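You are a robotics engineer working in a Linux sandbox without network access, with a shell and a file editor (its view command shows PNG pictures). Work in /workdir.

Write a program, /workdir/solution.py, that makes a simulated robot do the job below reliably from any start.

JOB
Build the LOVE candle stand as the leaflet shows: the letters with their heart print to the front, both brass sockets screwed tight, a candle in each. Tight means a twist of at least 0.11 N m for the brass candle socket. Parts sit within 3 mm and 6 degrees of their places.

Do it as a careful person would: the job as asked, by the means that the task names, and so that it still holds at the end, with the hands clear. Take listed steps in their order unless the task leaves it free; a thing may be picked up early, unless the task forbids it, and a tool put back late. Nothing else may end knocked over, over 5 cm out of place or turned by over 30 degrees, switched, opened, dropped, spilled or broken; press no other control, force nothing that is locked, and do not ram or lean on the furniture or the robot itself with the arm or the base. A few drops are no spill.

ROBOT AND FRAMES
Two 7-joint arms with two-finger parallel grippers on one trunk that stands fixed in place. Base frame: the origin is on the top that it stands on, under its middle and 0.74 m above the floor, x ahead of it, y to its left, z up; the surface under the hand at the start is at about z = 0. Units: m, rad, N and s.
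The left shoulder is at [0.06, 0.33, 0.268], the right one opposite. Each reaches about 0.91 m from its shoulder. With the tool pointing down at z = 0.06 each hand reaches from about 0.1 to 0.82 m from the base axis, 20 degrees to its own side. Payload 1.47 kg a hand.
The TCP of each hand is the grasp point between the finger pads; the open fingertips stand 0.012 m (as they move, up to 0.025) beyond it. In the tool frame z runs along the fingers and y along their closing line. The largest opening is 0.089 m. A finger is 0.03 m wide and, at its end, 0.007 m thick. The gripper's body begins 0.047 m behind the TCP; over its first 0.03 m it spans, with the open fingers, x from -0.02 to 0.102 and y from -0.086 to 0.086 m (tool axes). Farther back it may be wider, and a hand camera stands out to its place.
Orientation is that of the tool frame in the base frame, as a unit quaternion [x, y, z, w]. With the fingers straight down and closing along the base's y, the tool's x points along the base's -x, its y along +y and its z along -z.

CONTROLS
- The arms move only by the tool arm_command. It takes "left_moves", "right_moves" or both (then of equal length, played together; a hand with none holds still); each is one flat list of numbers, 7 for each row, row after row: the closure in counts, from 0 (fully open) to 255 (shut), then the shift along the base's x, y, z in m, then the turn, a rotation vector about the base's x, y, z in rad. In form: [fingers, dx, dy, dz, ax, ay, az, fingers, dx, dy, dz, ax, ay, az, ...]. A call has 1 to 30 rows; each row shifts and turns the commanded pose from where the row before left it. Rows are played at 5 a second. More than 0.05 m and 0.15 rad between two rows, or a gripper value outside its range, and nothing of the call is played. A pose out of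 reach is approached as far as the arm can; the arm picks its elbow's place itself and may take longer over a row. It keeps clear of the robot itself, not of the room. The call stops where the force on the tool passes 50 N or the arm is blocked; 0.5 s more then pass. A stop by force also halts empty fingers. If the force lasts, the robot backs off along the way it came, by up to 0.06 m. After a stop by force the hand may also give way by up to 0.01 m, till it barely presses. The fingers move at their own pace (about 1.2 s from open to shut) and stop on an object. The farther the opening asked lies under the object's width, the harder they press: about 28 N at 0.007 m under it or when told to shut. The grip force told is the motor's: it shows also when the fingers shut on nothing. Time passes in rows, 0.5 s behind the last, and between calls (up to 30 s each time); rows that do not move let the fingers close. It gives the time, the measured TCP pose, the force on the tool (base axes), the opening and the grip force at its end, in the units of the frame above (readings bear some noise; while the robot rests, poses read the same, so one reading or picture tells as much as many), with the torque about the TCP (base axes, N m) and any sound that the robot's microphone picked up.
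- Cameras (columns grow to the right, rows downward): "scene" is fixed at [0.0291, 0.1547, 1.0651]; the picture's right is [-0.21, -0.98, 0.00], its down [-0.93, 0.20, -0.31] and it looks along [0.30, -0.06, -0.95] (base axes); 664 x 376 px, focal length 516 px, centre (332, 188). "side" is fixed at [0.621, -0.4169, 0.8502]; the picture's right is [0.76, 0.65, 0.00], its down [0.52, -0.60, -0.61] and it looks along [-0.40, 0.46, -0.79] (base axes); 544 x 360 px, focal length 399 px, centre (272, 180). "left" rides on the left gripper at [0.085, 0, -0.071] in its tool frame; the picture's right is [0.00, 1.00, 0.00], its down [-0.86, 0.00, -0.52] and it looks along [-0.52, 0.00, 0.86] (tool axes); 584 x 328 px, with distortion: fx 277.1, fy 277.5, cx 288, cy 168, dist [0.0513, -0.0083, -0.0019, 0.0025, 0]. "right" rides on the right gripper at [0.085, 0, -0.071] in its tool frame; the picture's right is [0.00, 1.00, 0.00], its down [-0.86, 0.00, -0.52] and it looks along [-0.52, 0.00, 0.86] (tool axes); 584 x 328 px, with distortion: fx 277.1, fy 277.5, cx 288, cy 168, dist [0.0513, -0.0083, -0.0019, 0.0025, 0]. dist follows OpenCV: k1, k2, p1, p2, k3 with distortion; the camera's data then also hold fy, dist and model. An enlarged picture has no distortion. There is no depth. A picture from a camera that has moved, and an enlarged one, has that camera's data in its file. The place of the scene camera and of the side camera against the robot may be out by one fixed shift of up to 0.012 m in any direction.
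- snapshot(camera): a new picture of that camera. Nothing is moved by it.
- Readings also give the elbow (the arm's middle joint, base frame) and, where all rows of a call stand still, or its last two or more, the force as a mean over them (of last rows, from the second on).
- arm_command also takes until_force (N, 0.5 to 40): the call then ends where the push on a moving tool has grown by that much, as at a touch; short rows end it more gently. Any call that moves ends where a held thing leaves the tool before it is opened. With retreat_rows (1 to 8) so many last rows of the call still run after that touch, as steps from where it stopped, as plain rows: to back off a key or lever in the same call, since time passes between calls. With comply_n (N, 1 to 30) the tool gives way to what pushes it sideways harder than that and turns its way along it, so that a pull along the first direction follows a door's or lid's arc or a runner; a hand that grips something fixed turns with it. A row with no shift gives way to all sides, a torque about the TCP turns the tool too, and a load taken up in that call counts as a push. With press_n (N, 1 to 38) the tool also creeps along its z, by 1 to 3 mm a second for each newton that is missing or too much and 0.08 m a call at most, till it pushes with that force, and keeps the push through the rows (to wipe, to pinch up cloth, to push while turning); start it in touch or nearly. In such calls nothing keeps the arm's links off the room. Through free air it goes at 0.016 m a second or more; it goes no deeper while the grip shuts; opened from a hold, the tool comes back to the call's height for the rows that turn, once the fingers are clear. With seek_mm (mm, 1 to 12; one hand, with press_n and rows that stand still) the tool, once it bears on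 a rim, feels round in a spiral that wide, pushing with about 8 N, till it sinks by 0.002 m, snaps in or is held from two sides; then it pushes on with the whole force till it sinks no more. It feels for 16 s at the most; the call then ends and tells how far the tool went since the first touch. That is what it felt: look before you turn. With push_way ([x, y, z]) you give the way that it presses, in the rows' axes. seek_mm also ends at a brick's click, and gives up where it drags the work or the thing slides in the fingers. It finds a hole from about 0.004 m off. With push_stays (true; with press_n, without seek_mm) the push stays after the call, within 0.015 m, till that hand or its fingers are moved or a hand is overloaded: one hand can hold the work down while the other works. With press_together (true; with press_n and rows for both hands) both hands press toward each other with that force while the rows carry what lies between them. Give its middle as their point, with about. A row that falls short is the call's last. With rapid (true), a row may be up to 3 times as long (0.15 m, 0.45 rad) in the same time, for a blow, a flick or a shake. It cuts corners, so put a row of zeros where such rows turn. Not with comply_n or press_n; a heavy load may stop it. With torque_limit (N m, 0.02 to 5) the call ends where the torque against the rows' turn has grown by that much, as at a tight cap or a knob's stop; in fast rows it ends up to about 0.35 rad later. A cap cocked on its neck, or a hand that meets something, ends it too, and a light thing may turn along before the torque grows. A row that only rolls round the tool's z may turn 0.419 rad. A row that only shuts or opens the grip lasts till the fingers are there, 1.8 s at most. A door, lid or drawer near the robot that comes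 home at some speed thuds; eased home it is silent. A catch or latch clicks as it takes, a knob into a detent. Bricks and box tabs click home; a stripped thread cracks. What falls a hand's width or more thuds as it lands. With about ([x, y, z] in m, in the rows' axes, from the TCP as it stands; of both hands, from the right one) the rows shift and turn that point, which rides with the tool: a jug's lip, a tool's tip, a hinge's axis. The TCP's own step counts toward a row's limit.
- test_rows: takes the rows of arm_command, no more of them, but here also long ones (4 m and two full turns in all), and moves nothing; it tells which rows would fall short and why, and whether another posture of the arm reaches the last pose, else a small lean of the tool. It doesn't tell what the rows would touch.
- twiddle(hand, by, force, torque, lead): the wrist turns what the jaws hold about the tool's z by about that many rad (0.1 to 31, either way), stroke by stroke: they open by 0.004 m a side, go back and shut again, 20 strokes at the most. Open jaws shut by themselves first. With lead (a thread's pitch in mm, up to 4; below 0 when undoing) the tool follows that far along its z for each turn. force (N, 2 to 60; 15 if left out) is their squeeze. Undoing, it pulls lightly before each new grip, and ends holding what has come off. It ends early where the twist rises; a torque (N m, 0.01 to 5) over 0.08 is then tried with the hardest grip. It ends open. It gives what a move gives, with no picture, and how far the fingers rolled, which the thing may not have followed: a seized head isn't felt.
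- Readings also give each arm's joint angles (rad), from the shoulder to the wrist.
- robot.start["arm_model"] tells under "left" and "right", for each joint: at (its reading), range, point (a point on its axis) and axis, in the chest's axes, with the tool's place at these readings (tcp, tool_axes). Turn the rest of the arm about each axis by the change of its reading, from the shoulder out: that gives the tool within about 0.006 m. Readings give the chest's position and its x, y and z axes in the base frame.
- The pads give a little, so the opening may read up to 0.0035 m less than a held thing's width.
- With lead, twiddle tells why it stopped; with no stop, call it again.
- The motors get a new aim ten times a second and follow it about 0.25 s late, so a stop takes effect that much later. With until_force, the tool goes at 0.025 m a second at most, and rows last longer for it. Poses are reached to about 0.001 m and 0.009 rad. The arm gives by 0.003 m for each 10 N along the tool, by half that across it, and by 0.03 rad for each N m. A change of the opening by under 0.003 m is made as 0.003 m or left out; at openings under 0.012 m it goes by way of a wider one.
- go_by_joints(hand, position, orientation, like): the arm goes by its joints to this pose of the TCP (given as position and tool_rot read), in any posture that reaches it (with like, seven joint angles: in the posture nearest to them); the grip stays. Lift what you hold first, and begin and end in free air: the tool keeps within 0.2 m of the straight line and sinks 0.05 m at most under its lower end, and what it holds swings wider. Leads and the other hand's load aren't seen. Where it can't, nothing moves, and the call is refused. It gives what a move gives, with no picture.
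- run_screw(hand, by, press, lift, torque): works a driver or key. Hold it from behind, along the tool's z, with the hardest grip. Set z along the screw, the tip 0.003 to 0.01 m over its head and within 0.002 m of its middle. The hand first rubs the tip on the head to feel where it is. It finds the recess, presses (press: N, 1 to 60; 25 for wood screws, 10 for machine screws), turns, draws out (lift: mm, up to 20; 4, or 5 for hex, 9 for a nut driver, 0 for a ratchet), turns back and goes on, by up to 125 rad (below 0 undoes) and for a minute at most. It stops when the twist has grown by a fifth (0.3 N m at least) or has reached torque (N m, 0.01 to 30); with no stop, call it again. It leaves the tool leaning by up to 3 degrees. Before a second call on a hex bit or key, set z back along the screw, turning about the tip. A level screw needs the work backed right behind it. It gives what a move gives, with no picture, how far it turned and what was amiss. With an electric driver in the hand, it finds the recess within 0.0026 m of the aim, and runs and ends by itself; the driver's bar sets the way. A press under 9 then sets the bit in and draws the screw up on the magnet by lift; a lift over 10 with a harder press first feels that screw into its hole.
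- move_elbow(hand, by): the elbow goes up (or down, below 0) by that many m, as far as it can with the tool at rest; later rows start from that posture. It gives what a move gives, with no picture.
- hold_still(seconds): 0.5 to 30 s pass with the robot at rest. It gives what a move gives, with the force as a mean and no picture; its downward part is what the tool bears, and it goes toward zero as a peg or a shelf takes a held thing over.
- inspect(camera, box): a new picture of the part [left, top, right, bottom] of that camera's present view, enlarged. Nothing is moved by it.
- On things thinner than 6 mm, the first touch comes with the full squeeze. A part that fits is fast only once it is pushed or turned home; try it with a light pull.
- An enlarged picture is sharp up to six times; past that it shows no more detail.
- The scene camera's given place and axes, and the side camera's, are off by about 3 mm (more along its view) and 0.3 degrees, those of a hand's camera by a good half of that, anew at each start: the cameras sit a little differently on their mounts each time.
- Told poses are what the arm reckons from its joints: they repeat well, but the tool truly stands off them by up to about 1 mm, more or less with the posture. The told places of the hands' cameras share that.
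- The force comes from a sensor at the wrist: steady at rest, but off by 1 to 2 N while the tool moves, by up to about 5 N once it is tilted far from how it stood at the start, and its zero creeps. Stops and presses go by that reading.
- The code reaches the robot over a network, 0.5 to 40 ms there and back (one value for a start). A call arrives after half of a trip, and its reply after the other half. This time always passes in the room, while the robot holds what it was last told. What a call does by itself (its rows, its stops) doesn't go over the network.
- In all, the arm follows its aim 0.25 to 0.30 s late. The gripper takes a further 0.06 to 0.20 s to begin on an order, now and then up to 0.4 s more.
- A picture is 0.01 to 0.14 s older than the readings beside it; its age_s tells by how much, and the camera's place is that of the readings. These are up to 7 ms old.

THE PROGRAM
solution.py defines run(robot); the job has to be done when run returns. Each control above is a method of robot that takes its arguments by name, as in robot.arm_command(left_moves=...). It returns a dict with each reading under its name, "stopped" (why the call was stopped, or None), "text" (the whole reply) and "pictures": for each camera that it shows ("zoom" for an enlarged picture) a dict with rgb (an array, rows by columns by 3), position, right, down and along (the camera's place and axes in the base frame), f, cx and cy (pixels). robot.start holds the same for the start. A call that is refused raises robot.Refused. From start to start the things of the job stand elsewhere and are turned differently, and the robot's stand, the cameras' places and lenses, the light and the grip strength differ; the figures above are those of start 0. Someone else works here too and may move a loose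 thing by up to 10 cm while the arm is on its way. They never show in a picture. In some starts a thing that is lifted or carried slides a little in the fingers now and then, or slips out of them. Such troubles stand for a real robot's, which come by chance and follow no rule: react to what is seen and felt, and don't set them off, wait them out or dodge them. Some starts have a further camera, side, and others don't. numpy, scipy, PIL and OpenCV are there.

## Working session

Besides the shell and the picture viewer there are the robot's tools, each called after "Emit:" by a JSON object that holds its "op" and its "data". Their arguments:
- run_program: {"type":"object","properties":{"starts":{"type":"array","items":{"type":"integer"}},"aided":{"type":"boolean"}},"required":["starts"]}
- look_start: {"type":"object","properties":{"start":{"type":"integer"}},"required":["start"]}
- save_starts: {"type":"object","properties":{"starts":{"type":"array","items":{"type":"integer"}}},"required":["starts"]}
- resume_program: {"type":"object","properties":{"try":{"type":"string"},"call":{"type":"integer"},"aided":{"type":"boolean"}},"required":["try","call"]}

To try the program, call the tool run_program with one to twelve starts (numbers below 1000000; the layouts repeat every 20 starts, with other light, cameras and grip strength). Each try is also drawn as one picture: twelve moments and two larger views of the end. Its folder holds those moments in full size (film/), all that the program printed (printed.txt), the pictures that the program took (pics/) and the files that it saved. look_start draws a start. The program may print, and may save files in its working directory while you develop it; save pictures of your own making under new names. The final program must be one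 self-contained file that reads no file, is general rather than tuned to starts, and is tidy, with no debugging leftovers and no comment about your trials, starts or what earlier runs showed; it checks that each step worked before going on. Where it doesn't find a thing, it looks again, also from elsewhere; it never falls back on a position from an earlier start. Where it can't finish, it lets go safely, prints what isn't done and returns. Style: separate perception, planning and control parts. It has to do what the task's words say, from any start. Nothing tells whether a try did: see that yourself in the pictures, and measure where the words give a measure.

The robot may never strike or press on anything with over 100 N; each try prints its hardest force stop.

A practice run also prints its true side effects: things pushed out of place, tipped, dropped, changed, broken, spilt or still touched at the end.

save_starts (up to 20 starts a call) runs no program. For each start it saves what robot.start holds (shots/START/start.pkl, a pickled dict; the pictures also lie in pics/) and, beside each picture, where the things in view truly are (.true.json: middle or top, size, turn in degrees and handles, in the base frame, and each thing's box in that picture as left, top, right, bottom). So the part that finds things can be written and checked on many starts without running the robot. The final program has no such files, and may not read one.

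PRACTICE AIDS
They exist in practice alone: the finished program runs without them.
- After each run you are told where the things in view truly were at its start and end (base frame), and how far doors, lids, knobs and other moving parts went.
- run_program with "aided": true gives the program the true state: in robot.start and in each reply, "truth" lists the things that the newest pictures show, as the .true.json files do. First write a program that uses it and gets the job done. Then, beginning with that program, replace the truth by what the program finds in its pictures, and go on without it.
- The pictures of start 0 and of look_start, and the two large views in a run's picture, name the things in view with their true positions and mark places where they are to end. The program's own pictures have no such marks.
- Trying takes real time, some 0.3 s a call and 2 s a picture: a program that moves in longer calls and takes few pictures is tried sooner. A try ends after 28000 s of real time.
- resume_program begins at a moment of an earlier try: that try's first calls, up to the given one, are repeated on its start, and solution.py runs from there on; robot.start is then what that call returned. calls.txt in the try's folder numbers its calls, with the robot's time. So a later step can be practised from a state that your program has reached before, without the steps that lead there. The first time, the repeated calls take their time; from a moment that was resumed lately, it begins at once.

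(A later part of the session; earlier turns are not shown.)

```bash
cd /workdir && cat src/h_skills.py src/j_job.py
```

```text
# =============================================================================
# Control: travelling, taking, putting in and screwing
# =============================================================================

TIGHT = 0.17
SLIDING = (3 * MM, 3 * MM, 0, 0, 0, 0.03)


class Hand(Arm):
    """An arm that works on the things of a scene."""

    def __init__(self, robot, readings, side, scene):
        super().__init__(robot, readings, side)
        self.scene = scene
        self.columns = [(0, 0)] + [self.kinematics.shoulder[:2] * (1, k) for k in (1, -1)]

    def obstacles(self, without=()):
        return Obstacles(self.scene.things(without), self.columns)

    def travel(self, goal):
        """Up, across and down to the goal. An empty hand crosses high, a loaded one as low as it can."""
        joints = self.kinematics.posture(goal)[0]
        spin = self.kinematics.spin_between(self.aim, self.joints, goal, joints)
        lowest = 0.21 if self.load is None and gap(self.aim, goal) > 0.08 else 0.0
        height = self.obstacles().crossing_height(self.aim, goal, spin, self.opening, self.load, lowest)
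        over_start, over_goal = (raised(pose, height - pose[2, 3]) for pose in (self.aim, goal))
        self.move([over_start, over_goal], spin)
        joints = self.kinematics.posture(over_goal, joints)[0]
        elbow_off = np.linalg.norm(self.kinematics.forward(joints)[1][3] - self.elbow)
        if self.load is None and height > 0.2 and elbow_off > 0.06:
            self.adopt(joints)
        if height > goal[2, 3] + 1 * MM:
            self.move([goal], stride=0.025)

    def feel_down(self, goal, force, stride=4 * MM):
        """Goes to the goal slowly, and tells whether something stopped it."""
        return self.follow(between(self.aim, goal, stride=stride), until_force=force) is not None

    def align(self, offset_of, tolerance=0.35 * MM):
        """Corrects the hand's level place and its turn till a thing's (pose, goal) agree."""
        for _ in range(4):
            pose, goal = offset_of()
            if gap(pose, goal) < tolerance and np.linalg.norm(rotvec(goal @ inverse(pose))) < 0.012:
                break
            correction = raised(goal, pose[2, 3] - goal[2, 3]) @ inverse(pose)
            wanted = correction @ self.tool
            self.aim = self.tool @ nudge(0.5 * np.r_[(lag := inverse(self.tool) @ self.aim)[:3, 3], rotvec(lag)])
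            self.move([wanted])

    def refit(self, thing, views, spread, reach, least):
        """Updates a thing's pose from new views, if they show it about where it was."""
        blockers = self.scene.things([thing]) + ([self.held] if self.load else [])
        seen = fit(views, thing.shape, thing.pose, spread, reach, blockers, shift(*thing.pose[:3, 3]))
        if seen.support < least:
            raise Setback(f"the {thing.shape.name} is not where it was")
        thing.pose = seen.pose

    def refit_load(self, view, spread):
        """Updates how the part sits in the fingers."""
        seen = fit([view], self.load.shape, self.held.pose, spread, 2 * MM, self.scene.things(), self.tool)
        if seen.support < 0.4:
            raise Setback(f"the {seen.shape.name} has shifted in the fingers")
        self.load.pose = inverse(self.tool) @ seen.pose

    def grip(self, width):
        self.set_opening(0.0)
        if abs(self.opening - width) > 4 * MM:
            self.set_opening(width + JAW_ROOM)
            raise Setback("the fingers missed the part")

    def take(self, part, grasp):
        """Looks at the part from above it, comes down around it and grips it."""
        self.set_opening(grasp.width + JAW_ROOM)
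        at_part = part.pose @ grasp.tool
        self.travel(raised(at_part, part.top + 0.04 - at_part[2, 3]))
        spread = np.multiply(SLIDING, (1, 1, 0, 0, 0, 0 if part.shape.walls else 1))
        above = self.look(part.middle, 1.3 * part.shape.radius)
        self.refit(part, [above], spread, 3 * MM, 0.5)
        at_part = part.pose @ grasp.tool
        self.move([raised(at_part, self.aim[2, 3] - at_part[2, 3])])
        if self.feel_down(at_part, 5):
            raise Setback("the fingers met something on the way down")
        self.refit(part, [above, self.look(part.middle, part.shape.radius)], spread / 4, 2 * MM, 0.5)
        self.align(lambda: (self.tool, part.pose @ grasp.tool))
        self.grip(grasp.width)
        self.scene.loose.remove(part)
        self.load = Thing(part.shape, inverse(self.tool) @ part.pose)
        self.refit_load(self.look(part.middle, part.shape.radius), (0.3 * MM, 1 * MM, 0.2 * MM, 0.02, 0.003, 0.02))
        self.move([raised(self.aim, 0.025)], stride=6 * MM)

    def carry_to(self, seat, turned):
        """Brings the load over its seat, and lines it up there by looking at both."""
        def goal():
            return self.scene.seat_pose(seat) @ turned

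        def tool_at(height):
            return raised(goal(), height) @ inverse(self.load.pose)

        height = next((h for h in np.arange(seat.entry + 0.035, 0.15, 0.01) if self.obstacles().clearance(
            [tool_at(h)], self.opening, self.load) > 0.02), 0.15)
        self.travel(tool_at(height))
        view = self.look()
        self.refit(self.scene.stand, [view], SLIDING, 4 * MM, 0.75)
        self.refit_load(self.look(self.held.middle, self.load.shape.radius), (0.5 * MM, 0.5 * MM, 1 * MM, 0.01, 0.01, 0.01))
        self.move([tool_at(height)])
        if self.feel_down(tool_at(seat.entry + 4 * MM), 5):
            raise Setback("the part met something above its seat")
        view = self.look(goal()[:3, 3], 0.055)
        self.refit(self.scene.stand, [view], np.divide(SLIDING, 5), 1.5 * MM, 0.5)
        self.refit_load(view, (0.2 * MM, 0.3 * MM, 0.3 * MM, 0.005, 0.003, 0.005))
        self.align(lambda: (self.held.pose, goal()))
        return goal()

    def put_in(self, seat, goal):
        """Lowers the load into its seat; a socket only as far as its thread."""
        bottom = THREAD_LENGTH if seat.shape is SOCKET else 0.0
        for dx, dy in ((0, 0), (1, 0), (-1, 0), (0, 1), (0, -1), (2, 0), (-2, 0)):
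            aside = shift(*self.tool[:3, :3] @ (dx * MM, 0.7 * dy * MM, 0))
            self.align(lambda: (self.held.pose, aside @ goal))
            self.feel_down(raised(self.aim, goal[2, 3] + bottom - 3 * MM - self.held.pose[2, 3]), 5, 1.5 * MM)
            height = self.held.pose[2, 3] - goal[2, 3]
            if height < bottom + 1.3 * MM:
                return
            self.move([raised(self.tool, seat.entry + 3 * MM - height)], stride=5 * MM)
        raise Setback(f"the {seat.name} does not go in")

    def let_go(self):
        part, self.load = self.held, None
        self.set_opening(self.opening + 0.8 * JAW_ROOM)
        self.move([raised(self.aim, max(0.02, part.top + 0.04 - self.aim[2, 3]))], stride=0.01)
        return part

    def check_seat(self, seat, part):
        """Looks down at a part that has just been let go: it has to sit in its seat."""
        self.scene.loose.append(part)
        self.refit(self.scene.stand, [self.look()], SLIDING, 3 * MM, 0.6)
        goal = self.scene.seat_pose(seat)
        part.pose = goal
        self.refit(part, [self.look(part.middle, part.shape.radius)], (0.5 * MM, 0.5 * MM, 2 * MM, 0.02, 0.02, 0.02), 2 * MM, 0.5)
        self.scene.loose.remove(part)

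    def roll(self, angle, axis, sink=0.0, **options):
        """Turns the hand about an upright axis through a pose, sinking meanwhile."""
        count = int(abs(angle) / 0.27) + 1
        about = shift(*axis[:3, 3])
        return self.follow([raised(about @ turn(z=t * angle) @ inverse(about) @ self.aim, -t * sink)
                            for t in np.arange(1, count + 1) / count], **options)

    def steady_twist(self):
        readings = []
        for _ in range(3):
            self.rest(1)
            readings.append(self.twist)
        return np.mean(readings)

    def follow_stand(self, seat, socket):
        """The stand creeps along with a socket that is being turned."""
        self.scene.stand.pose = shift(*(socket.pose - self.scene.seat_pose(seat))[:2, 3]) @ self.scene.stand.pose

    def regrip(self, seat, heading):
        """Opens, turns back to the heading, centres the hand on the socket and grips again."""
        socket, self.load = self.held, None
        self.set_opening(2 * SOCKET_RADIUS + 12 * MM)
        self.roll((heading - heading_of(self.aim)) % (2 * np.pi), socket.pose)
        view = self.look(socket.middle, 0.05)
        socket.pose = shift(*socket.pose[:3, 3])
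        self.refit(socket, [view], (2 * MM, 2 * MM, 1 * MM, 0, 0, 0), 2 * MM, 0.5)
        self.follow_stand(seat, socket)
        self.align(lambda: (self.tool, shift(*socket.pose[:3, 3]) @ pointing_down(heading)))
        self.grip(2 * SOCKET_RADIUS)
        self.load = Thing(SOCKET, inverse(self.tool) @ socket.pose)

    def screw(self, seat, heading, arc):
        """Turns the socket that stands on its thread, stroke by stroke, till it is tight."""
        stroke = arc - 0.3
        for count in range(int((THREAD_LENGTH / THREAD_PITCH + 3) * 2 * np.pi / stroke)):
            if count:
                self.regrip(seat, heading)
            idle = self.steady_twist()
            if self.roll(-stroke, self.held.pose, THREAD_PITCH * stroke / (2 * np.pi), torque_limit=0.1):
                for _ in range(12):
                    self.roll(-0.03, self.held.pose)
                    if self.steady_twist() - idle >= TIGHT:
                        return
        raise Setback("the socket does not get tight")


# =============================================================================
# The job
# =============================================================================

TABLE = ((0.10, 0.62), (-0.62, 0.64))
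BEHIND = ((0.40, 0.90), (-0.50, 0.50))


def around(point, reach):
    return tuple((c - reach, c + reach) for c in point[:2])


class Job:
    def __init__(self, robot):
        readings = dict(robot.start)
        self.robot, self.scene = robot, Scene()
        self.hands = [Hand(robot, readings, side, self.scene) for side in ("left", "right")]

    @staticmethod
    def outward(hand):
        return np.sign(hand.kinematics.shoulder[1])

    def park(self, hand):
        """Takes the hand up and off to its own side of the stand."""
        y = 0.3 * self.outward(hand) if self.scene.stand is None else self.scene.stand.pose[1, 3] + 0.4 * self.outward(hand)
        goal = shift(0.42, y, 0.30) @ pointing_down(np.pi)
        if np.linalg.norm(goal[:3, 3] - hand.aim[:3, 3]) > 0.03:
            hand.travel(goal)

    def call(self, hand):
        """Makes room for one hand to work."""
        for other in self.hands:
            if other is not hand:
                self.park(other)

    def overview(self):
        """Pictures of the whole table, two by each hand."""
        views = []
        for hand in self.hands:
            self.park(hand)
            views.append(hand.look())
        for hand in self.hands:
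            hand.travel(shift(0.45, 0.1 * self.outward(hand), 0.30) @ pointing_down(np.pi + 0.5 * self.outward(hand)))
            views.append(hand.look())
            self.park(hand)
        return views

    def find_fixtures(self, views):
        scene = self.scene
        stands = identify(views, [STAND], lambda shape: [shift(z=STAND_TOP)], TABLE, [], 0.3)
        if not stands:
            raise Setback("the stand is not to be seen")
        scene.stand = stands[0]
        scene.fixtures = identify(views, BOARDS, lambda shape: [shift(z=BOARD_TOP)], TABLE, stands, 0.35)
        above = View(self.robot.snapshot(camera="scene")["pictures"]["scene"])
        scene.fixtures += identify(views + [above], [LEAFLET], lambda shape: [np.eye(4)], BEHIND, [], 0.35)

    def calibrate_camera(self, hand):
        """Turns the hand over the stand to learn how its camera sits, and just how the stand lies."""
        self.call(hand)
        stand, views = self.scene.stand, []
        over = shift(*stand.pose[:2, 3], 0.16)
        for swing in (-1.6, -0.55, 0.55, 1.6):
            hand.travel(over @ pointing_down(hand.kinematics.bearing(over) + np.pi + swing))
            views.append(hand.look())
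        hand.mount_error, seen = max((calibrate(views, stand.pose @ turn(z=yaw)) for yaw in (0, np.pi)),
                                     key=lambda result: result[1].support)
        if seen.support < 0.8:
            raise Setback("the stand does not show clearly")
        stand.pose = seen.pose

    def missing(self):
        shapes = [seat.shape for seat in SEATS if seat not in self.scene.filled]
        for part in self.scene.loose:
            shapes.remove(part.shape)
        return shapes

    def examine(self, point, reach, shapes):
        """Looks at a place from several sides for parts of these shapes."""
        hand = max(self.hands, key=lambda h: self.outward(h) * (point[1] - self.scene.stand.pose[1, 3]))
        self.call(hand)
        hand.set_opening(FULL_OPENING)
        views = []
        for tool in viewpoints(hand.kinematics, hand.mount, hand.obstacles(), point, 0.3, (-0.7, 0.7, 0.0, 1.6, -1.6)):
            hand.travel(tool)
            views.append(hand.look(point, 1.3 * reach))
            if len(views) >= 2:
                wanted = [shape for shape in self.missing() if shape in shapes]
                rests = lambda shape: [shift(z=CANDLE_HOLE_FLOOR if shape is CANDLE else BOARD_TOP)]
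                for part in identify(views, wanted, rests, around(point, reach), self.scene.things(), 0.6):
                    if part.shape.name in "OV":
                        front = print_faces_front(views, part.shape, part.pose, self.scene.things())
                        if front is None:
                            continue
                        part.pose = part.pose @ turn(z=0 if front else np.pi)
                    self.scene.loose.append(part)
                if not any(shape in shapes for shape in self.missing()):
                    return

    def find_parts(self):
        for board in self.scene.boards():
            shapes = list(LETTERS.values()) if board.shape is LETTER_BOARD else [SOCKET, CANDLE]
            if any(shape in shapes for shape in self.missing()):
                self.examine(board.middle + 0.04 * UP, 0.11, shapes)

    def survey(self):
        self.scene.loose = []
        self.find_fixtures(self.overview())
        for hand in self.hands:
            self.calibrate_camera(hand)
        self.find_parts()

    def fill(self, seat):
        scene = self.scene
        stand_y = scene.stand.pose[1, 3]
        plans = []
        for part in (p for p in scene.loose if p.shape is seat.shape):
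            hand = max(self.hands, key=lambda h: self.outward(h) * (part.pose[1, 3] - stand_y))
            obstacles = hand.obstacles([part])
            targets, arc = alike(seat.shape, scene.seat_pose(seat)), None
            if seat.shape is SOCKET:
                position = (scene.seat_pose(seat) @ grasps_of(SOCKET)[0].tool)[:3, 3]
                arc = screwing_arc(hand.kinematics, obstacles, position, 2 * SOCKET_RADIUS + JAW_ROOM)
                targets = [placed(*scene.seat_pose(seat)[:3, 3], arc[0])]
            plans.append((plan_transfer(hand.kinematics, obstacles, part, targets, grasps_of(seat.shape)), hand, part, arc))
        plan, hand, part, arc = min(plans, key=lambda p: p[0].cost)
        self.call(hand)
        part.pose = plan.source
        turned = inverse(scene.seat_pose(seat)) @ plan.target
        hand.take(part, plan.grasp)
        hand.put_in(seat, hand.carry_to(seat, turned))
        if arc:
            hand.screw(seat, *arc)
        hand.check_seat(seat, hand.let_go())
        scene.filled.append(seat)

    def work(self):
        for hand in self.hands:
            hand.move([shift(min(hand.aim[0, 3], 0.40), hand.aim[1, 3], 0.32) @ pointing_down(heading_of(hand.aim))])
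        self.survey()
        for seat in SEATS:
            self.fill(seat)
        for hand in self.hands:
            self.park(hand)


def run(robot):
    Job(robot).work()
```

```bash
cd /workdir && cat tracer.py show.py solution.py build.sh dev.py; ls runs | tail -20
```

```text
"""dev-only tracing: wraps the core with logs and overlay pictures"""
import core, pickle, traceback, time, os
from dev import *
LOG=[]; N=[0]; VIEWS={}
def log(*a): print(*a,flush=True)
def short(T): return f'({T[0,3]*1e3:.1f} {T[1,3]*1e3:.1f} {T[2,3]*1e3:.1f} y{np.degrees(yaw_of(T)):.1f} t{np.degrees(tilt_of(T)):.1f})'
def pack(v):
    k=id(v)
    if k not in VIEWS: VIEWS[k]=(v,len(VIEWS))
    return VIEWS[k][1]
def dump():
    vs=[dict(jpg=cv2.imencode('.png',v.rgb)[1],told=v.told,pose=v.pose,focal=v.focal,centre=v.centre,dist=v.distortion,hand=[(getattr(v,'op',89),b[1]) for b in map(tuple,v.blockers)]) for v,_ in VIEWS.values()]
    pickle.dump((vs,LOG),open('trace.pkl','wb'))
_look=core.Arm.look
def look(self,*a):
    v=_look(self,*a); v.op=round(self.opening/MM); pack(v); return v
core.Arm.look=look
DEPTH=[0]
_fit=core.fit
def fit_(views,shape,guess,spread,reach=3*MM,blockers=(),pivot=None):
    r=_fit(views,shape,guess,spread,reach,blockers,pivot)
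    if not DEPTH[0]:
        P=guess if pivot is None else pivot; d=inverse(P)@r.pose@inverse(guess)@P
        LOG.append(dict(kind='fit',views=[pack(v) for v in views],shape=shape.name,guess=guess,pose=r.pose,support=r.support,spread=spread,reach=reach,pivot=pivot,blockers=[(s.name,p) for s,p in blockers]))
        log(f'   fit#{len(LOG)-1} {shape.name} s{r.support:.2f} {short(r.pose)} d',(d[:3,3]*1e3).round(1),np.degrees(rotvec(d)).round(1))
    return r
core.fit=fit_
_search=core.search
def search_(views,shape,rests,area,blockers=(),**k):
    DEPTH[0]+=1; t=time.time()
    try: r=_search(views,shape,rests,area,blockers,**k)
    finally: DEPTH[0]-=1
    LOG.append(dict(kind='search',views=[pack(v) for v in views],shape=shape.name,rests=rests,area=area,kw=k,pose=r[0].pose if r else None,all=[(x.pose,x.support) for x in r],blockers=[(s.name,p) for s,p in blockers]))
    log(f'   search#{len(LOG)-1} {shape.name} {time.time()-t:.0f}s',*[f's{x.support:.2f}{short(x.pose)}' for x in r[:3]])
    return r
core.search=search_
_cal=core.calibrate
def cal(*a,**k):
    r=_cal(*a,**k); log(f'   cal s{r[1].support:.2f}',short(r[1].pose),(r[0][:3,3]*1e3).round(1),rotvec(r[0]).round(4)); return r
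core.calibrate=cal
def wrapm(cls,name):
    f=getattr(cls,name)
    def g(self,*a,**k):
        h=self if isinstance(self,core.Arm) else self.hands[0]
        try: r=f(self,*a,**k)
        except core.Setback as e:
            if not getattr(e,'said',0): log('!! SETBACK in',name,e); e.said=1
            raise
        if isinstance(self,core.Arm):
            log(f' {name} t{h.readings["time_s"]:.0f} {h.side[0]} tool({h.tool[0,3]*1e3:.1f} {h.tool[1,3]*1e3:.1f} {h.tool[2,3]*1e3:.1f} h{np.degrees(heading_of(h.tool)):.0f}) w{h.opening*1e3:.1f} ey{h.elbow[1]:.2f} j4 {h.joints[3]:.2f}',('load'+short(h.held.pose)) if h.load else '',r if isinstance(r,(bool,float,str)) else '')
        else: log(f'== {name} t{h.readings["time_s"]:.0f}',getattr(a[0],'name','') if a else '')
        return r
    setattr(cls,name,g)
_note=core.Arm._note
def note(self,reply):
    r=_note(self,reply); self.readings['truth']=reply.get('truth')
    for l in reply['text'].split('\n'):
        if not (l.startswith(('left_','right_','chest','time_s','truth')) or 'allow a turn' in l or 'as much as was asked' in l or 'amount asked' in l or not l.strip()): log('    |',l[:230])
    ELB[0]=max(ELB[0],self.readings['left_elbow'][1])
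    return r
ELB=[0]
core.Arm._note=note
for n in ('take','carry_to','put_in','screw','let_go','check_seat','feel_down','steady_twist','adopt'): wrapm(core.Hand,n)
for n in ('survey','fill'): wrapm(core.Job,n)
def run(robot):
    try: core.run(robot)
    except Exception: log(traceback.format_exc())
    dump(); log('max left elbow y',ELB[0]); 
    for _ in range(0): log('.')
import sys,glob
from dev import *
SH={s.name:s for s in [STAND,LEAFLET,SOCKET,CANDLE,*BOARDS,*LETTERS.values()]}
def trace(run):
    vs,L=pickle.load(open(glob.glob(f'/workdir/runs/{run}*/trace.pkl')[0],'rb'))
    class VV:
        def __len__(s): return len(vs)
        def __getitem__(s,i):
            d=vs[i]; t=d['told']
            v=View(dict(rgb=cv2.imdecode(d['jpg'],1),right=t[:3,0],down=t[:3,1],along=t[:3,2],position=t[:3,3],f=d['focal'][0],fy=d['focal'][1],cx=d['centre'][0]+.5,cy=d['centre'][1]+.5,dist=d['dist']),np.eye(4),[Thing(make_hand(o,False),p) for o,p in d['hand']]); v.pose=d['pose']; return v
    return VV(),L
def blk(e): return [Thing(SH[n],p) for n,p in e['blockers']]
def pic(V,e,k=-1,pose=None):
    v=V[e['views'][k]]; v.blockers+=blk(e); pose=e['pose'] if pose is None else pose
    return draw(v,[(SH[e['shape']],pose)] if pose is not None else [])
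if __name__=='__main__':
    ims=[]
    for a in sys.argv[1:]:
        if 'start' in a: V,L=trace(a); continue
        if a[0]=='v': im=draw(V[int(a[1:])],[]); cv2.putText(im,a,(4,16),0,.55,(255,0,0),2); ims.append(im); continue
        e=L[int(a)]
        for k in (range(len(e['views'])) if e['kind']=='search' else [-1]):
            im=pic(V,e,k); cv2.putText(im,f"{a} {e['shape']}",(4,16),0,.55,(255,0,0),2); ims.append(im)
    grid(ims,3 if len(ims)>4 else 2,'tmp/a.png')
import sys; sys.path.insert(0,'/workdir')
import contextlib, tracer
def run(robot):
    with open('log.txt','w') as f, contextlib.redirect_stdout(f): tracer.run(robot)
    L=open('log.txt').read().split('\n')
    print('\n'.join([l[:160] for l in L if l.startswith(('!!','Not','Done'))][:12]+[l[:160] for l in L[-4:]]))
cd /workdir; cat src/*.py > core.py
import pickle
from core import *
np.set_printoptions(precision=4,suppress=True,linewidth=200)
MOUNT=frame(np.column_stack([[0,1,0],[-0.8564,0,-0.5163],[-0.5163,0,0.8564]]),[0.085,0,-0.071])
class Dev:
    def __init__(s,robot):
        s.r=robot; s.s=robot.start; s.grip={'left':0,'right':0}; s.n=0; s.fix={'left':np.eye(4),'right':np.eye(4)}
    def tool(s,h): return frame(Rotation.from_quat(s.s[h+'_tool_rot']).as_matrix(),s.s[h+'_position'])
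    def rows(s,h,T,step=0.04,via=None):
        T0=s.tool(h); d=T[:3,3]-T0[:3,3]; rv=rotvec(T@inverse(T0)) if via is None else np.array(via)
        n=int(max(1,np.ceil(np.linalg.norm(d)/step),np.ceil(np.linalg.norm(rv)/0.14)))
        return [float(x) for _ in range(n) for x in [s.grip[h],*(d/n),*(rv/n)]]
    def cmd(s,h,rows,**k):
        s.s=s.r.arm_command(**{h+'_moves':[float(x) for x in rows]},**k)
        if s.s['stopped']: print('STOP',s.s['stopped'])
        return s.s
    def go(s,h,T,step=0.04,via=None,hold=1,**k):
        return s.cmd(h,s.rows(h,T,step,via)+[s.grip[h],0,0,0,0,0,0]*hold,**k)
    def fingers(s,h,c,n=2):
        s.grip[h]=c; return s.cmd(h,[c,0,0,0,0,0,0]*n)
    def brief(s,h,tag=''):
        x=s.s; print(tag,'t',x['time_s'],x[h+'_position'],x[h+'_tool_rot'],'F',x[h+'_ft_force'],'T',x[h+'_torque'],'w',x[h+'_width'],x[h+'_gripper_force'],'j7',x[h+'_joint angles'][6],x['stopped'])
        for l in x['text'].split('\n'):
            if not (l.startswith(('left_','right_','chest','time_s')) or 'allow a turn' in l): print('    |',l)
    def shot(s,cam,box=None,tag=''):
        r=s.r.snapshot(camera=cam) if box is None else s.r.inspect(camera=cam,box=[int(b) for b in box])
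        p=r['pictures'][cam if box is None else 'zoom']
        pickle.dump(dict(pic=p,state={k:v for k,v in s.s.items() if k!='pictures'},truth=r.get('truth'),cam=cam,fix=s.fix.get(cam)),open(f'shot_{s.n:03d}_{tag}.pkl','wb')); s.n+=1
        s.truth=r.get('truth')
        if cam in s.fix: return View(p,s.fix[cam],[(make_hand(round(1000*s.s[cam+"_width"]),False),s.tool(cam))])
        return View(p)
    def things(s,name,T=None):
        return [t for t in (T or s.r.start['truth']) if name in t['name']]
    def zoom(s,h,X,half,tag=''):
        q=carry(inverse(s.tool(h)@MOUNT),X); u=288+277*q[0]/q[2]; v=168+277*q[1]/q[2]; hh=half*277/q[2]; W,H=584,328
        return s.shot(h,[max(0,u-hh*W/H),max(0,v-hh),min(W,u+hh*W/H),min(H,v+hh)],tag)
def down(x,y,z,yaw): return shift(x,y,z)@pointing_down(yaw)
def aim(X,yaw,dist,tilt=0):
    R=pointing_down(yaw)@turn(y=tilt); C=R@MOUNT
    return shift(*(np.array(X)-dist*C[:3,2]-C[:3,3]))@R
def desc(T): return f'{T[:3,3]*1000} yaw {np.degrees(yaw_of(T)):.2f} tilt {np.degrees(tilt_of(T)):.2f}'
def draw(view,items,scale=1):
    im=cv2.resize(view.rgb,None,fx=scale,fy=scale,interpolation=cv2.INTER_CUBIC)[:,:,::-1].copy()
    for shape,pose in items:
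        if shape.name=="hand":
            for so in shape.solids: cv2.polylines(im,[cv2.convexHull((view.project(carry(pose,so.corners))*scale).astype(np.int32))],True,(255,255,0),1)
            continue
        m=EdgeMatches(view,shape,pose,0.5*MM)
        if not len(m.points): continue
        for p,ok in zip(view.project(carry(pose,m.points)),m.supported(pose)):
            cv2.circle(im,tuple(np.round(((p+.5)*scale-.5)*16).astype(int)),12,(0,255,0) if ok else (255,0,255),-1,cv2.LINE_AA,4)
    return im
def grid(ims,cols,out):
    h=max(i.shape[0] for i in ims); w=max(i.shape[1] for i in ims); L=[]
    for i in ims:
        c=np.zeros((h,w,3),np.uint8); c[:i.shape[0],:i.shape[1]]=i; L.append(c)
    while len(L)%cols: L.append(L[0]*0)
    cv2.imwrite(out,np.vstack([np.hstack(L[i:i+cols]) for i in range(0,len(L),cols)]))
def load(run,tag=''):
    import glob
    return [pickle.load(open(f,'rb')) for f in sorted(glob.glob(f'/workdir/runs/{run}*/**/shot_*{tag}.pkl',recursive=True))]
def toolof(s,h=None):
    h=h or s['cam']; return frame(Rotation.from_quat(s['state'][h+'_tool_rot']).as_matrix(),s['state'][h+'_position'])
def viewof(s):
    if s['cam'] in('left','right'): return View(s['pic'],s['fix'],[(make_hand(round(1000*s["state"][s["cam"]+"_width"]),False),toolof(s))])
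    return View(s['pic'])
010_start24
010_start25
010_start26
010_start27
010_start28
010_start29
010_start30
011_start31
011_start32
011_start33
011_start34
011_start35
011_start36
011_start37
011_start38
011_start39
012_start40
013_start40
013_start42
013_start44
```

```bash
cd /workdir && python show.py 013_start40 37 35 36 && tail -60 runs/013_start40/log.txt | cut -c1-200
```

```text
 let_go t271 r tool(303.7 270.5 100.6 h-9) w46.1 ey-0.14 j4 1.33  
   fit#24 stand s0.93 (328.3 123.6 27.0 y-80.5 t0.0) d [-3.4 -0.5 -0. ] [ 0.  -0.  -1.3]
   fit#25 socket s0.96 (303.2 271.5 27.8 y-80.5 t0.1) d [-0.2  0.   0.8] [ 0.  -0.1 -0. ]
 check_seat t271 r tool(303.7 270.5 100.6 h-9) w46.1 ey-0.14 j4 1.33  
== fill t271 socket by the L
 adopt t279 r tool(301.0 -242.6 210.4 h-66) w50.0 ey-0.42 j4 2.73  
   fit#26 socket s0.95 (301.7 -242.5 15.0 y-66.3 t0.0) d [ 0.5 -0.   0. ] [0. 0. 0.]
 feel_down t284 r tool(301.7 -242.8 46.9 h-66) w50.0 ey-0.36 j4 2.99  False
   fit#27 socket s0.97 (301.8 -242.5 15.0 y-66.3 t0.0) d [ 0.1 -0.1  0. ] [0. 0. 0.]
   fit#28 socket s0.98 (302.4 -242.3 15.1 y-66.3 t0.1) d [-0.   0.7 -0.1] [ 0.1 -0.   0. ]
 take t287 r tool(301.8 -242.5 71.6 h-66) w29.5 ey-0.38 j4 2.97 load(302.4 -242.0 39.7 y-66.3 t0.1) 
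   fit#29 stand s1.00 (328.1 123.5 27.0 y-80.5 t0.0) d [-0.2 -0.1  0. ] [ 0.  0. -0.]
   fit#30 socket s1.00 (352.8 -24.3 69.5 y-28.5 t0.2) d [ 0.3  0.4 -0.3] [ 0.  -0.1 -0. ]
 feel_down t293 r tool(352.9 -25.6 68.9 h-29) w29.5 ey-0.27 j4 2.41 load(353.0 -24.5 37.3 y-28.6 t0.3) False
   fit#31 stand s1.00 (328.3 123.3 27.0 y-80.4 t0.0) d [ 0.2 -0.2  0. ] [-0.   0.   0.1]
   fit#32 socket s0.92 (353.1 -24.9 37.6 y-28.6 t0.3) d [-0.3 -0.3 -0.3] [0. 0. 0.]
 carry_to t294 r tool(352.9 -25.7 68.8 h-29) w29.5 ey-0.27 j4 2.42 load(353.1 -24.6 37.5 y-29.1 t0.3) 
 feel_down t296 r tool(352.8 -26.0 63.3 h-29) w29.5 ey-0.26 j4 2.42 load(353.0 -25.0 32.0 y-29.0 t0.2) True
 put_in t296 r tool(352.8 -26.0 63.3 h-29) w29.5 ey-0.26 j4 2.42 load(353.0 -25.0 32.0 y-29.0 t0.2) 
 steady_twist t298 r tool(352.8 -26.0 63.3 h-29) w29.5 ey-0.26 j4 2.42 load(353.0 -25.0 32.0 y-29.0 t0.2) 0.013333333333333334
   fit#33 socket s0.92 (354.3 -24.7 30.7 y0.0 t0.0) d [ 1.   1.3 -0.5] [0. 0. 0.]
 steady_twist t311 r tool(354.4 -25.1 62.9 h-29) w29.5 ey-0.26 j4 2.40 load(354.3 -24.7 30.7 y0.0 t0.0) -0.023333333333333334
   fit#34 socket s0.94 (355.0 -23.8 30.4 y0.0 t0.0) d [ 0.9  0.8 -0.4] [0. 0. 0.]
 steady_twist t329 r tool(354.9 -24.6 62.6 h-29) w29.5 ey-0.26 j4 2.41 load(355.0 -23.8 30.4 y-0.0 t0.0) -0.01
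   fit#35 socket s0.97 (356.2 -22.1 29.4 y0.0 t0.0) d [ 1.9  1.  -1.5] [0. 0. 0.]
 steady_twist t347 r tool(355.4 -22.1 63.3 h-28) w29.2 ey-0.26 j4 2.40 load(356.2 -22.1 29.4 y0.0 t0.0) -0.02666666666666667
   fit#36 socket s0.92 (357.4 -21.8 29.0 y0.0 t0.0) d [ 1.2  0.9 -0.6] [0. 0. 0.]
 steady_twist t361 r tool(357.0 -22.1 63.4 h-29) w28.8 ey-0.26 j4 2.40 load(357.4 -21.8 29.0 y-0.0 t0.0) 0.0
   fit#37 socket s0.32 (358.8 -21.1 29.1 y0.0 t0.0) d [0.8 0.3 0.5] [0. 0. 0.]
!! SETBACK in screw the socket is not where it was
Traceback (most recent call last):
  File "/workdir/tracer.py", line 66, in run
    try: core.run(robot)
         ~~~~~~~~^^^^^^^
  File "/workdir/core.py", line 1355, in run
    Job(robot).work()
    ~~~~~~~~~~~~~~~^^
  File "/workdir/core.py", line 1349, in work
    self.fill(seat)
    ~~~~~~~~~^^^^^^
  File "/workdir/tracer.py", line 45, in g
    try: r=f(self,*a,**k)
           ~^^^^^^^^^^^^^
  File "/workdir/core.py", line 1340, in fill
    hand.screw(seat, *arc)
    ~~~~~~~~~~^^^^^^^^^^^^
  File "/workdir/tracer.py", line 45, in g
    try: r=f(self,*a,**k)
           ~^^^^^^^^^^^^^
  File "/workdir/core.py", line 1198, in screw
    self.regrip(seat, heading)
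    ~~~~~~~~~~~^^^^^^^^^^^^^^^
  File "/workdir/core.py", line 1187, in regrip
    self.refit(socket, [view], (2 * MM, 2 * MM, 1 * MM, 0, 0, 0), 2 * MM, 0.5)
    ~~~~~~~~~~^^^^^^^^^^^^^^^^^^^^^^^^^^^^^^^^^^^^^^^^^^^^^^^^^^^^^^^^^^^^^^^^
  File "/workdir/core.py", line 1075, in refit
    raise Setback(f"the {thing.shape.name} is not where it was")
core.Setback: the socket is not where it was

max left elbow y 0.4382
```

View /workdir/tmp/a.png

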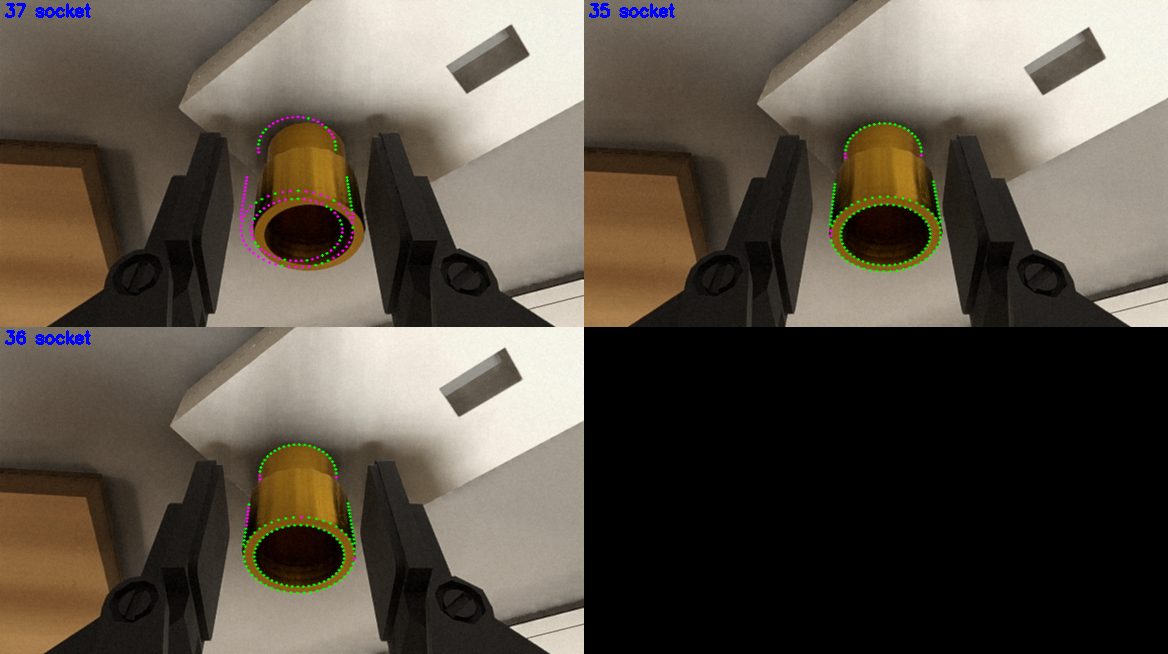

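View /workdir/start0/pics/000_side.png

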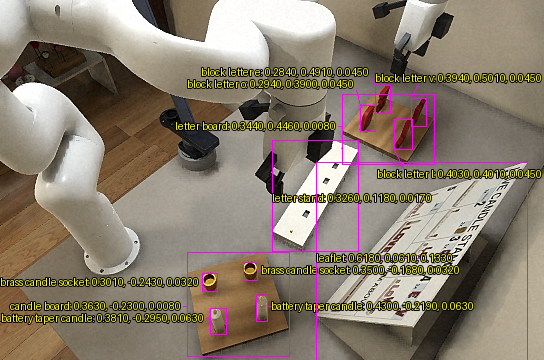

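```bash
cd /workdir && for r in 013_start40 013_start42 013_start44; do echo $r; grep -E "steady_twist|\||fit#.*(stand|socket)|== fill" runs/$r/log.txt | awk '{ if ($1=="steady_twist") printf "T(%s,%s,%.3f) ", $2,$7,$NF; else if ($1=="|") printf "\n%s\n", substr($0,1,150); else if ($1=="==") printf "\n%s\n",$0; else if ($2=="stand") printf "[S %s %s %s] ", $4,$5,$7; else printf "[k %s %s %s] ",$4,$5,$6 }' | head -c 4500; echo; done
```

```text
013_start40
[k (350.1 -166.9 15.0] [k (350.1 -167.0 15.0] [k (350.1 -166.4 15.1] [S (326.2 118.6 y-79.1] [k (298.3 265.7 68.8] [S (326.3 118.0 y-79.2] [k (297.8 265.5 37.7] T(t120,h-7),0.017) [k (298.0 265.9 30.6] T(t133,h-7),0.000) [k (298.2 266.7 30.2] T(t148,h-7),0.017) [k (298.6 267.2 29.4] T(t165,h-7),-0.003) [k (299.7 268.3 29.0] T(t180,h-7),0.000) [k (300.6 269.8 28.5] T(t197,h-7),-0.003) [k (301.9 270.1 27.5] T(t213,h-7),0.000) T(t220,h172),0.037) T(t223,h170),0.050) T(t226,h168),0.053) T(t229,h166),0.057) T(t232,h165),0.057) T(t235,h163),0.080) T(t238,h161),0.087) T(t241,h160),0.107) T(t244,h158),0.017) T(t247,h156),0.107) T(t250,h154),0.130) T(t253,h153),0.150) [k (303.5 271.4 27.1] T(t265,h-7),-0.013) T(t268,h-9),0.167) [S (328.3 123.6 y-80.5] [k (303.2 271.5 27.8] 
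== fill t271 socket by the L
[k (301.7 -242.5 15.0] [k (301.8 -242.5 15.0] [k (302.4 -242.3 15.1] [S (328.1 123.5 y-80.5] [k (352.8 -24.3 69.5] [S (328.3 123.3 y-80.4] [k (353.1 -24.9 37.6] T(t298,h-29),0.013) [k (354.3 -24.7 30.7] T(t311,h-29),-0.023) [k (355.0 -23.8 30.4] T(t329,h-29),-0.010) [k (356.2 -22.1 29.4] T(t347,h-28),-0.027) [k (357.4 -21.8 29.0] T(t361,h-29),0.000) [k (358.8 -21.1 29.1] 
013_start42
[k (294.9 -412.5 15.0] [k (294.9 -412.5 15.0] [k (295.1 -412.1 15.1] [S (267.1 -29.5 y-51.6] [k (173.5 90.5 67.0] [S (267.2 -29.1 y-51.7] [k (174.7 87.6 37.1] T(t145,h-0),0.017) [k (174.7 88.6 30.2] T(t161,h-0),-0.013) [k (175.8 88.3 29.6] T(t176,h-0),0.027) [k (176.4 88.6 29.3] T(t192,h-0),-0.010) [k (177.4 88.4 28.6] T(t206,h-0),0.007) [k (179.5 88.4 27.9] T(t221,h-0),0.010) [k (181.1 87.8 27.4] T(t238,h-0),0.010) T(t244,h176),0.130) T(t247,h175),0.130) T(t250,h173),0.153) T(t254,h171),0.163) T(t257,h170),0.170) T(t260,h168),0.197) [S (272.9 -31.3 y-53.2] [k (183.3 88.6 27.3] 
== fill t263 socket by the L
[k (285.8 -323.0 15.0] [k (285.7 -323.1 15.0] [k (285.9 -322.8 15.0] [S (272.8 -31.4 y-53.2] [k (363.1 -151.7 69.2] [S (272.6 -31.5 y-53.2] [k (362.1 -151.7 37.5] T(t293,h-45),0.013) [k (363.5 -150.8 30.6] T(t305,h-45),-0.013) [k (364.0 -150.6 29.9] T(t323,h-45),0.010) [k (363.7 -151.1 29.5] T(t340,h-45),0.010) [k (364.5 -150.6 28.7] T(t355,h-45),-0.007) [k (366.8 -150.0 28.1] T(t372,h-44),-0.010) [k (368.4 -149.9 27.6] T(t390,h-44),0.020) T(t396,h132),0.053) T(t399,h131),0.063) T(t402,h129),0.093) T(t405,h127),0.100) T(t408,h125),0.110) T(t412,h124),0.120) T(t415,h122),0.157) T(t418,h120),0.133) T(t421,h119),0.130) T(t424,h117),0.167) T(t427,h115),0.150) T(t430,h114),0.207) [S (277.3 -32.1 y-52.1] [k (369.2 -150.5 27.4] 
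== fill t433 socket by the E
[S (277.2 -31.4 y-52.0] [S (277.4 -31.7 y-52.1] [S (277.4 -31.9 y-52.0] 
== fill t468 letter L
[S (277.5 -31.7 y-52.0] [S (277.2 -31.7 y-52.0] [S (277.3 -31.7 y-52.0] 
== fill t505 letter O
[S (277.1 -31.9 y-52.0] [S (277.5 -31.7 y-52.0] [S (277.1 -31.9 y-52.0] 
== fill t538 letter V

    | the left forearm leant on something, up to 22 N

    | stops so far: 1

    | stopped in row 9 (left hand): the arm was blocked (forearm on something outside); the commanded pose is now the measured one

013_start44
[k (289.8 -262.5 15.0] [k (289.8 -262.4 15.0] [k (290.2 -262.1 15.0] [S (266.1 -1.5 y106.3] [k (308.7 -146.1 69.9] [S (266.1 -1.5 y106.4] [k (308.4 -145.5 38.2] T(t137,h-8),-0.010) [k (310.7 -145.0 31.0] T(t149,h-8),-0.003) [k (312.2 -144.3 30.6] T(t167,h-8),0.020) [k (313.3 -144.1 30.0] T(t181,h-8),0.010) [k (314.9 -143.0 29.6] T(t195,h-8),0.010) [k (316.5 -142.3 29.0] T(t212,h-8),-0.007) [k (318.1 -141.8 28.1] T(t229,h-8),-0.003) [k (320.8 -141.2 27.7] T(t241,h-9),-0.010) T(t248,h176),0.123) T(t251,h174),0.130) T(t254,h173),0.143) T(t257,h171),0.153) T(t260,h169),0.157) T(t264,h167),0.163) [S (277.6 3.1 y107.2] 
```

```bash
cd /workdir; grep -vE "fit#|steady|search#" runs/013_start42/log.txt | tail -48 | cut -c1-170 | grep -v "^  File\|^    [a-z~^]"; tail -12 runs/013_start42/calls.txt | cut -c1-220; cat t_ik.py | head -40
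```

```text
 check_seat t505 l tool(264.8 -4.2 138.9 h128) w28.5 ey0.31 j4 2.46  
== fill t505 letter O
 feel_down t516 l tool(339.6 320.2 54.5 h98) w32.3 ey0.35 j4 2.91  False
 take t522 l tool(340.1 320.3 79.9 h98) w12.2 ey0.36 j4 2.89 load(340.2 320.0 40.3 y-81.9 t0.2) 
 feel_down t531 l tool(300.3 -49.5 80.8 h128) w12.2 ey0.26 j4 2.32 load(301.0 -49.5 42.2 y-52.1 t0.2) False
 carry_to t531 l tool(300.3 -49.5 80.8 h128) w12.2 ey0.26 j4 2.32 load(301.3 -49.5 42.0 y-52.0 t0.2) 
 feel_down t534 l tool(300.8 -49.6 66.7 h128) w12.2 ey0.25 j4 2.32 load(301.8 -49.6 27.9 y-52.0 t0.2) True
 put_in t534 l tool(300.8 -49.6 66.7 h128) w12.2 ey0.25 j4 2.32 load(301.8 -49.6 27.9 y-52.0 t0.2) 
 let_go t538 l tool(300.6 -49.3 140.7 h128) w28.5 ey0.28 j4 2.26  
 check_seat t538 l tool(300.6 -49.3 140.7 h128) w28.5 ey0.28 j4 2.26  
== fill t538 letter V
 adopt t547 l tool(231.7 306.0 210.4 h-80) w32.3 ey0.39 j4 2.84  
 feel_down t553 l tool(231.6 306.8 58.0 h-82) w32.3 ey0.41 j4 3.16  False
 take t557 l tool(231.2 306.6 83.0 h-82) w12.2 ey0.42 j4 3.13 load(231.5 306.5 40.0 y-82.3 t0.1) 
    | the left forearm leant on something, up to 22 N
    | stops so far: 1
    | stopped in row 9 (left hand): the arm was blocked (forearm on something outside); the commanded pose is now the measured one
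!! SETBACK in carry_to the left hand did not get there: stopped in row 9 (left hand): the arm was blocked (forearm on something outside); the commanded pose is now the me
Traceback (most recent call last):
core.Setback: the left hand did not get there: stopped in row 9 (left hand): the arm was blocked (forearm on something outside); the commanded pose is now the measured on

max left elbow y 0.4891
407 539.9 s arm_command
408 545.4 s arm_command
409 546.6 s go_by_joints
410 548.1 s arm_command
411 548.2 s inspect
412 549.2 s arm_command
413 553.4 s arm_command
414 553.4 s inspect
415 554.8 s arm_command
416 554.9 s inspect
417 556.7 s arm_command
418 559.0 s arm_command
from data import *
import time
d=pickle.load(open('shots/0/start.pkl','rb')); chest=frame(np.array(d['chest axes']).T,d['chest position'])
K={h:Kinematics(d['arm_model'][h],chest) for h in ('left','right')}
print(K['left'].low,K['left'].high); print(K['left'].forward(np.array([0,0,0,0,0,0,0.]))[1])
for s,k in ((2,'E'),(3,'E'),(8,'O'),(9,'E'),(14,'E'),(1,'O'),(10,'O')):
    p=true(s)[k][0]; print(s,k,p[:2,3])
    for h,z,pitch in (('left',.04,0),('left',.055,0),('left',.05,.26),('left',.05,.5),('left',.05,-.26),('right',.04,0)):
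        out=[]
        for hd in (np.pi,0):
            T=p@shift(z=z)@pointing_down(hd)@turn(y=pitch); t=time.time(); q,c=K[h].posture(T)
            out.append(f'{c:5.2f} j3 {q[2]:5.2f} j4 {q[3]:.2f} elb {K[h].forward(q)[1][3].round(2)} camz {(T@shift(x=.085,z=-.071))[2,3]:.2f}')
        print('   ',h,z,pitch,' | '.join(out))
print(time.time()-t)
```

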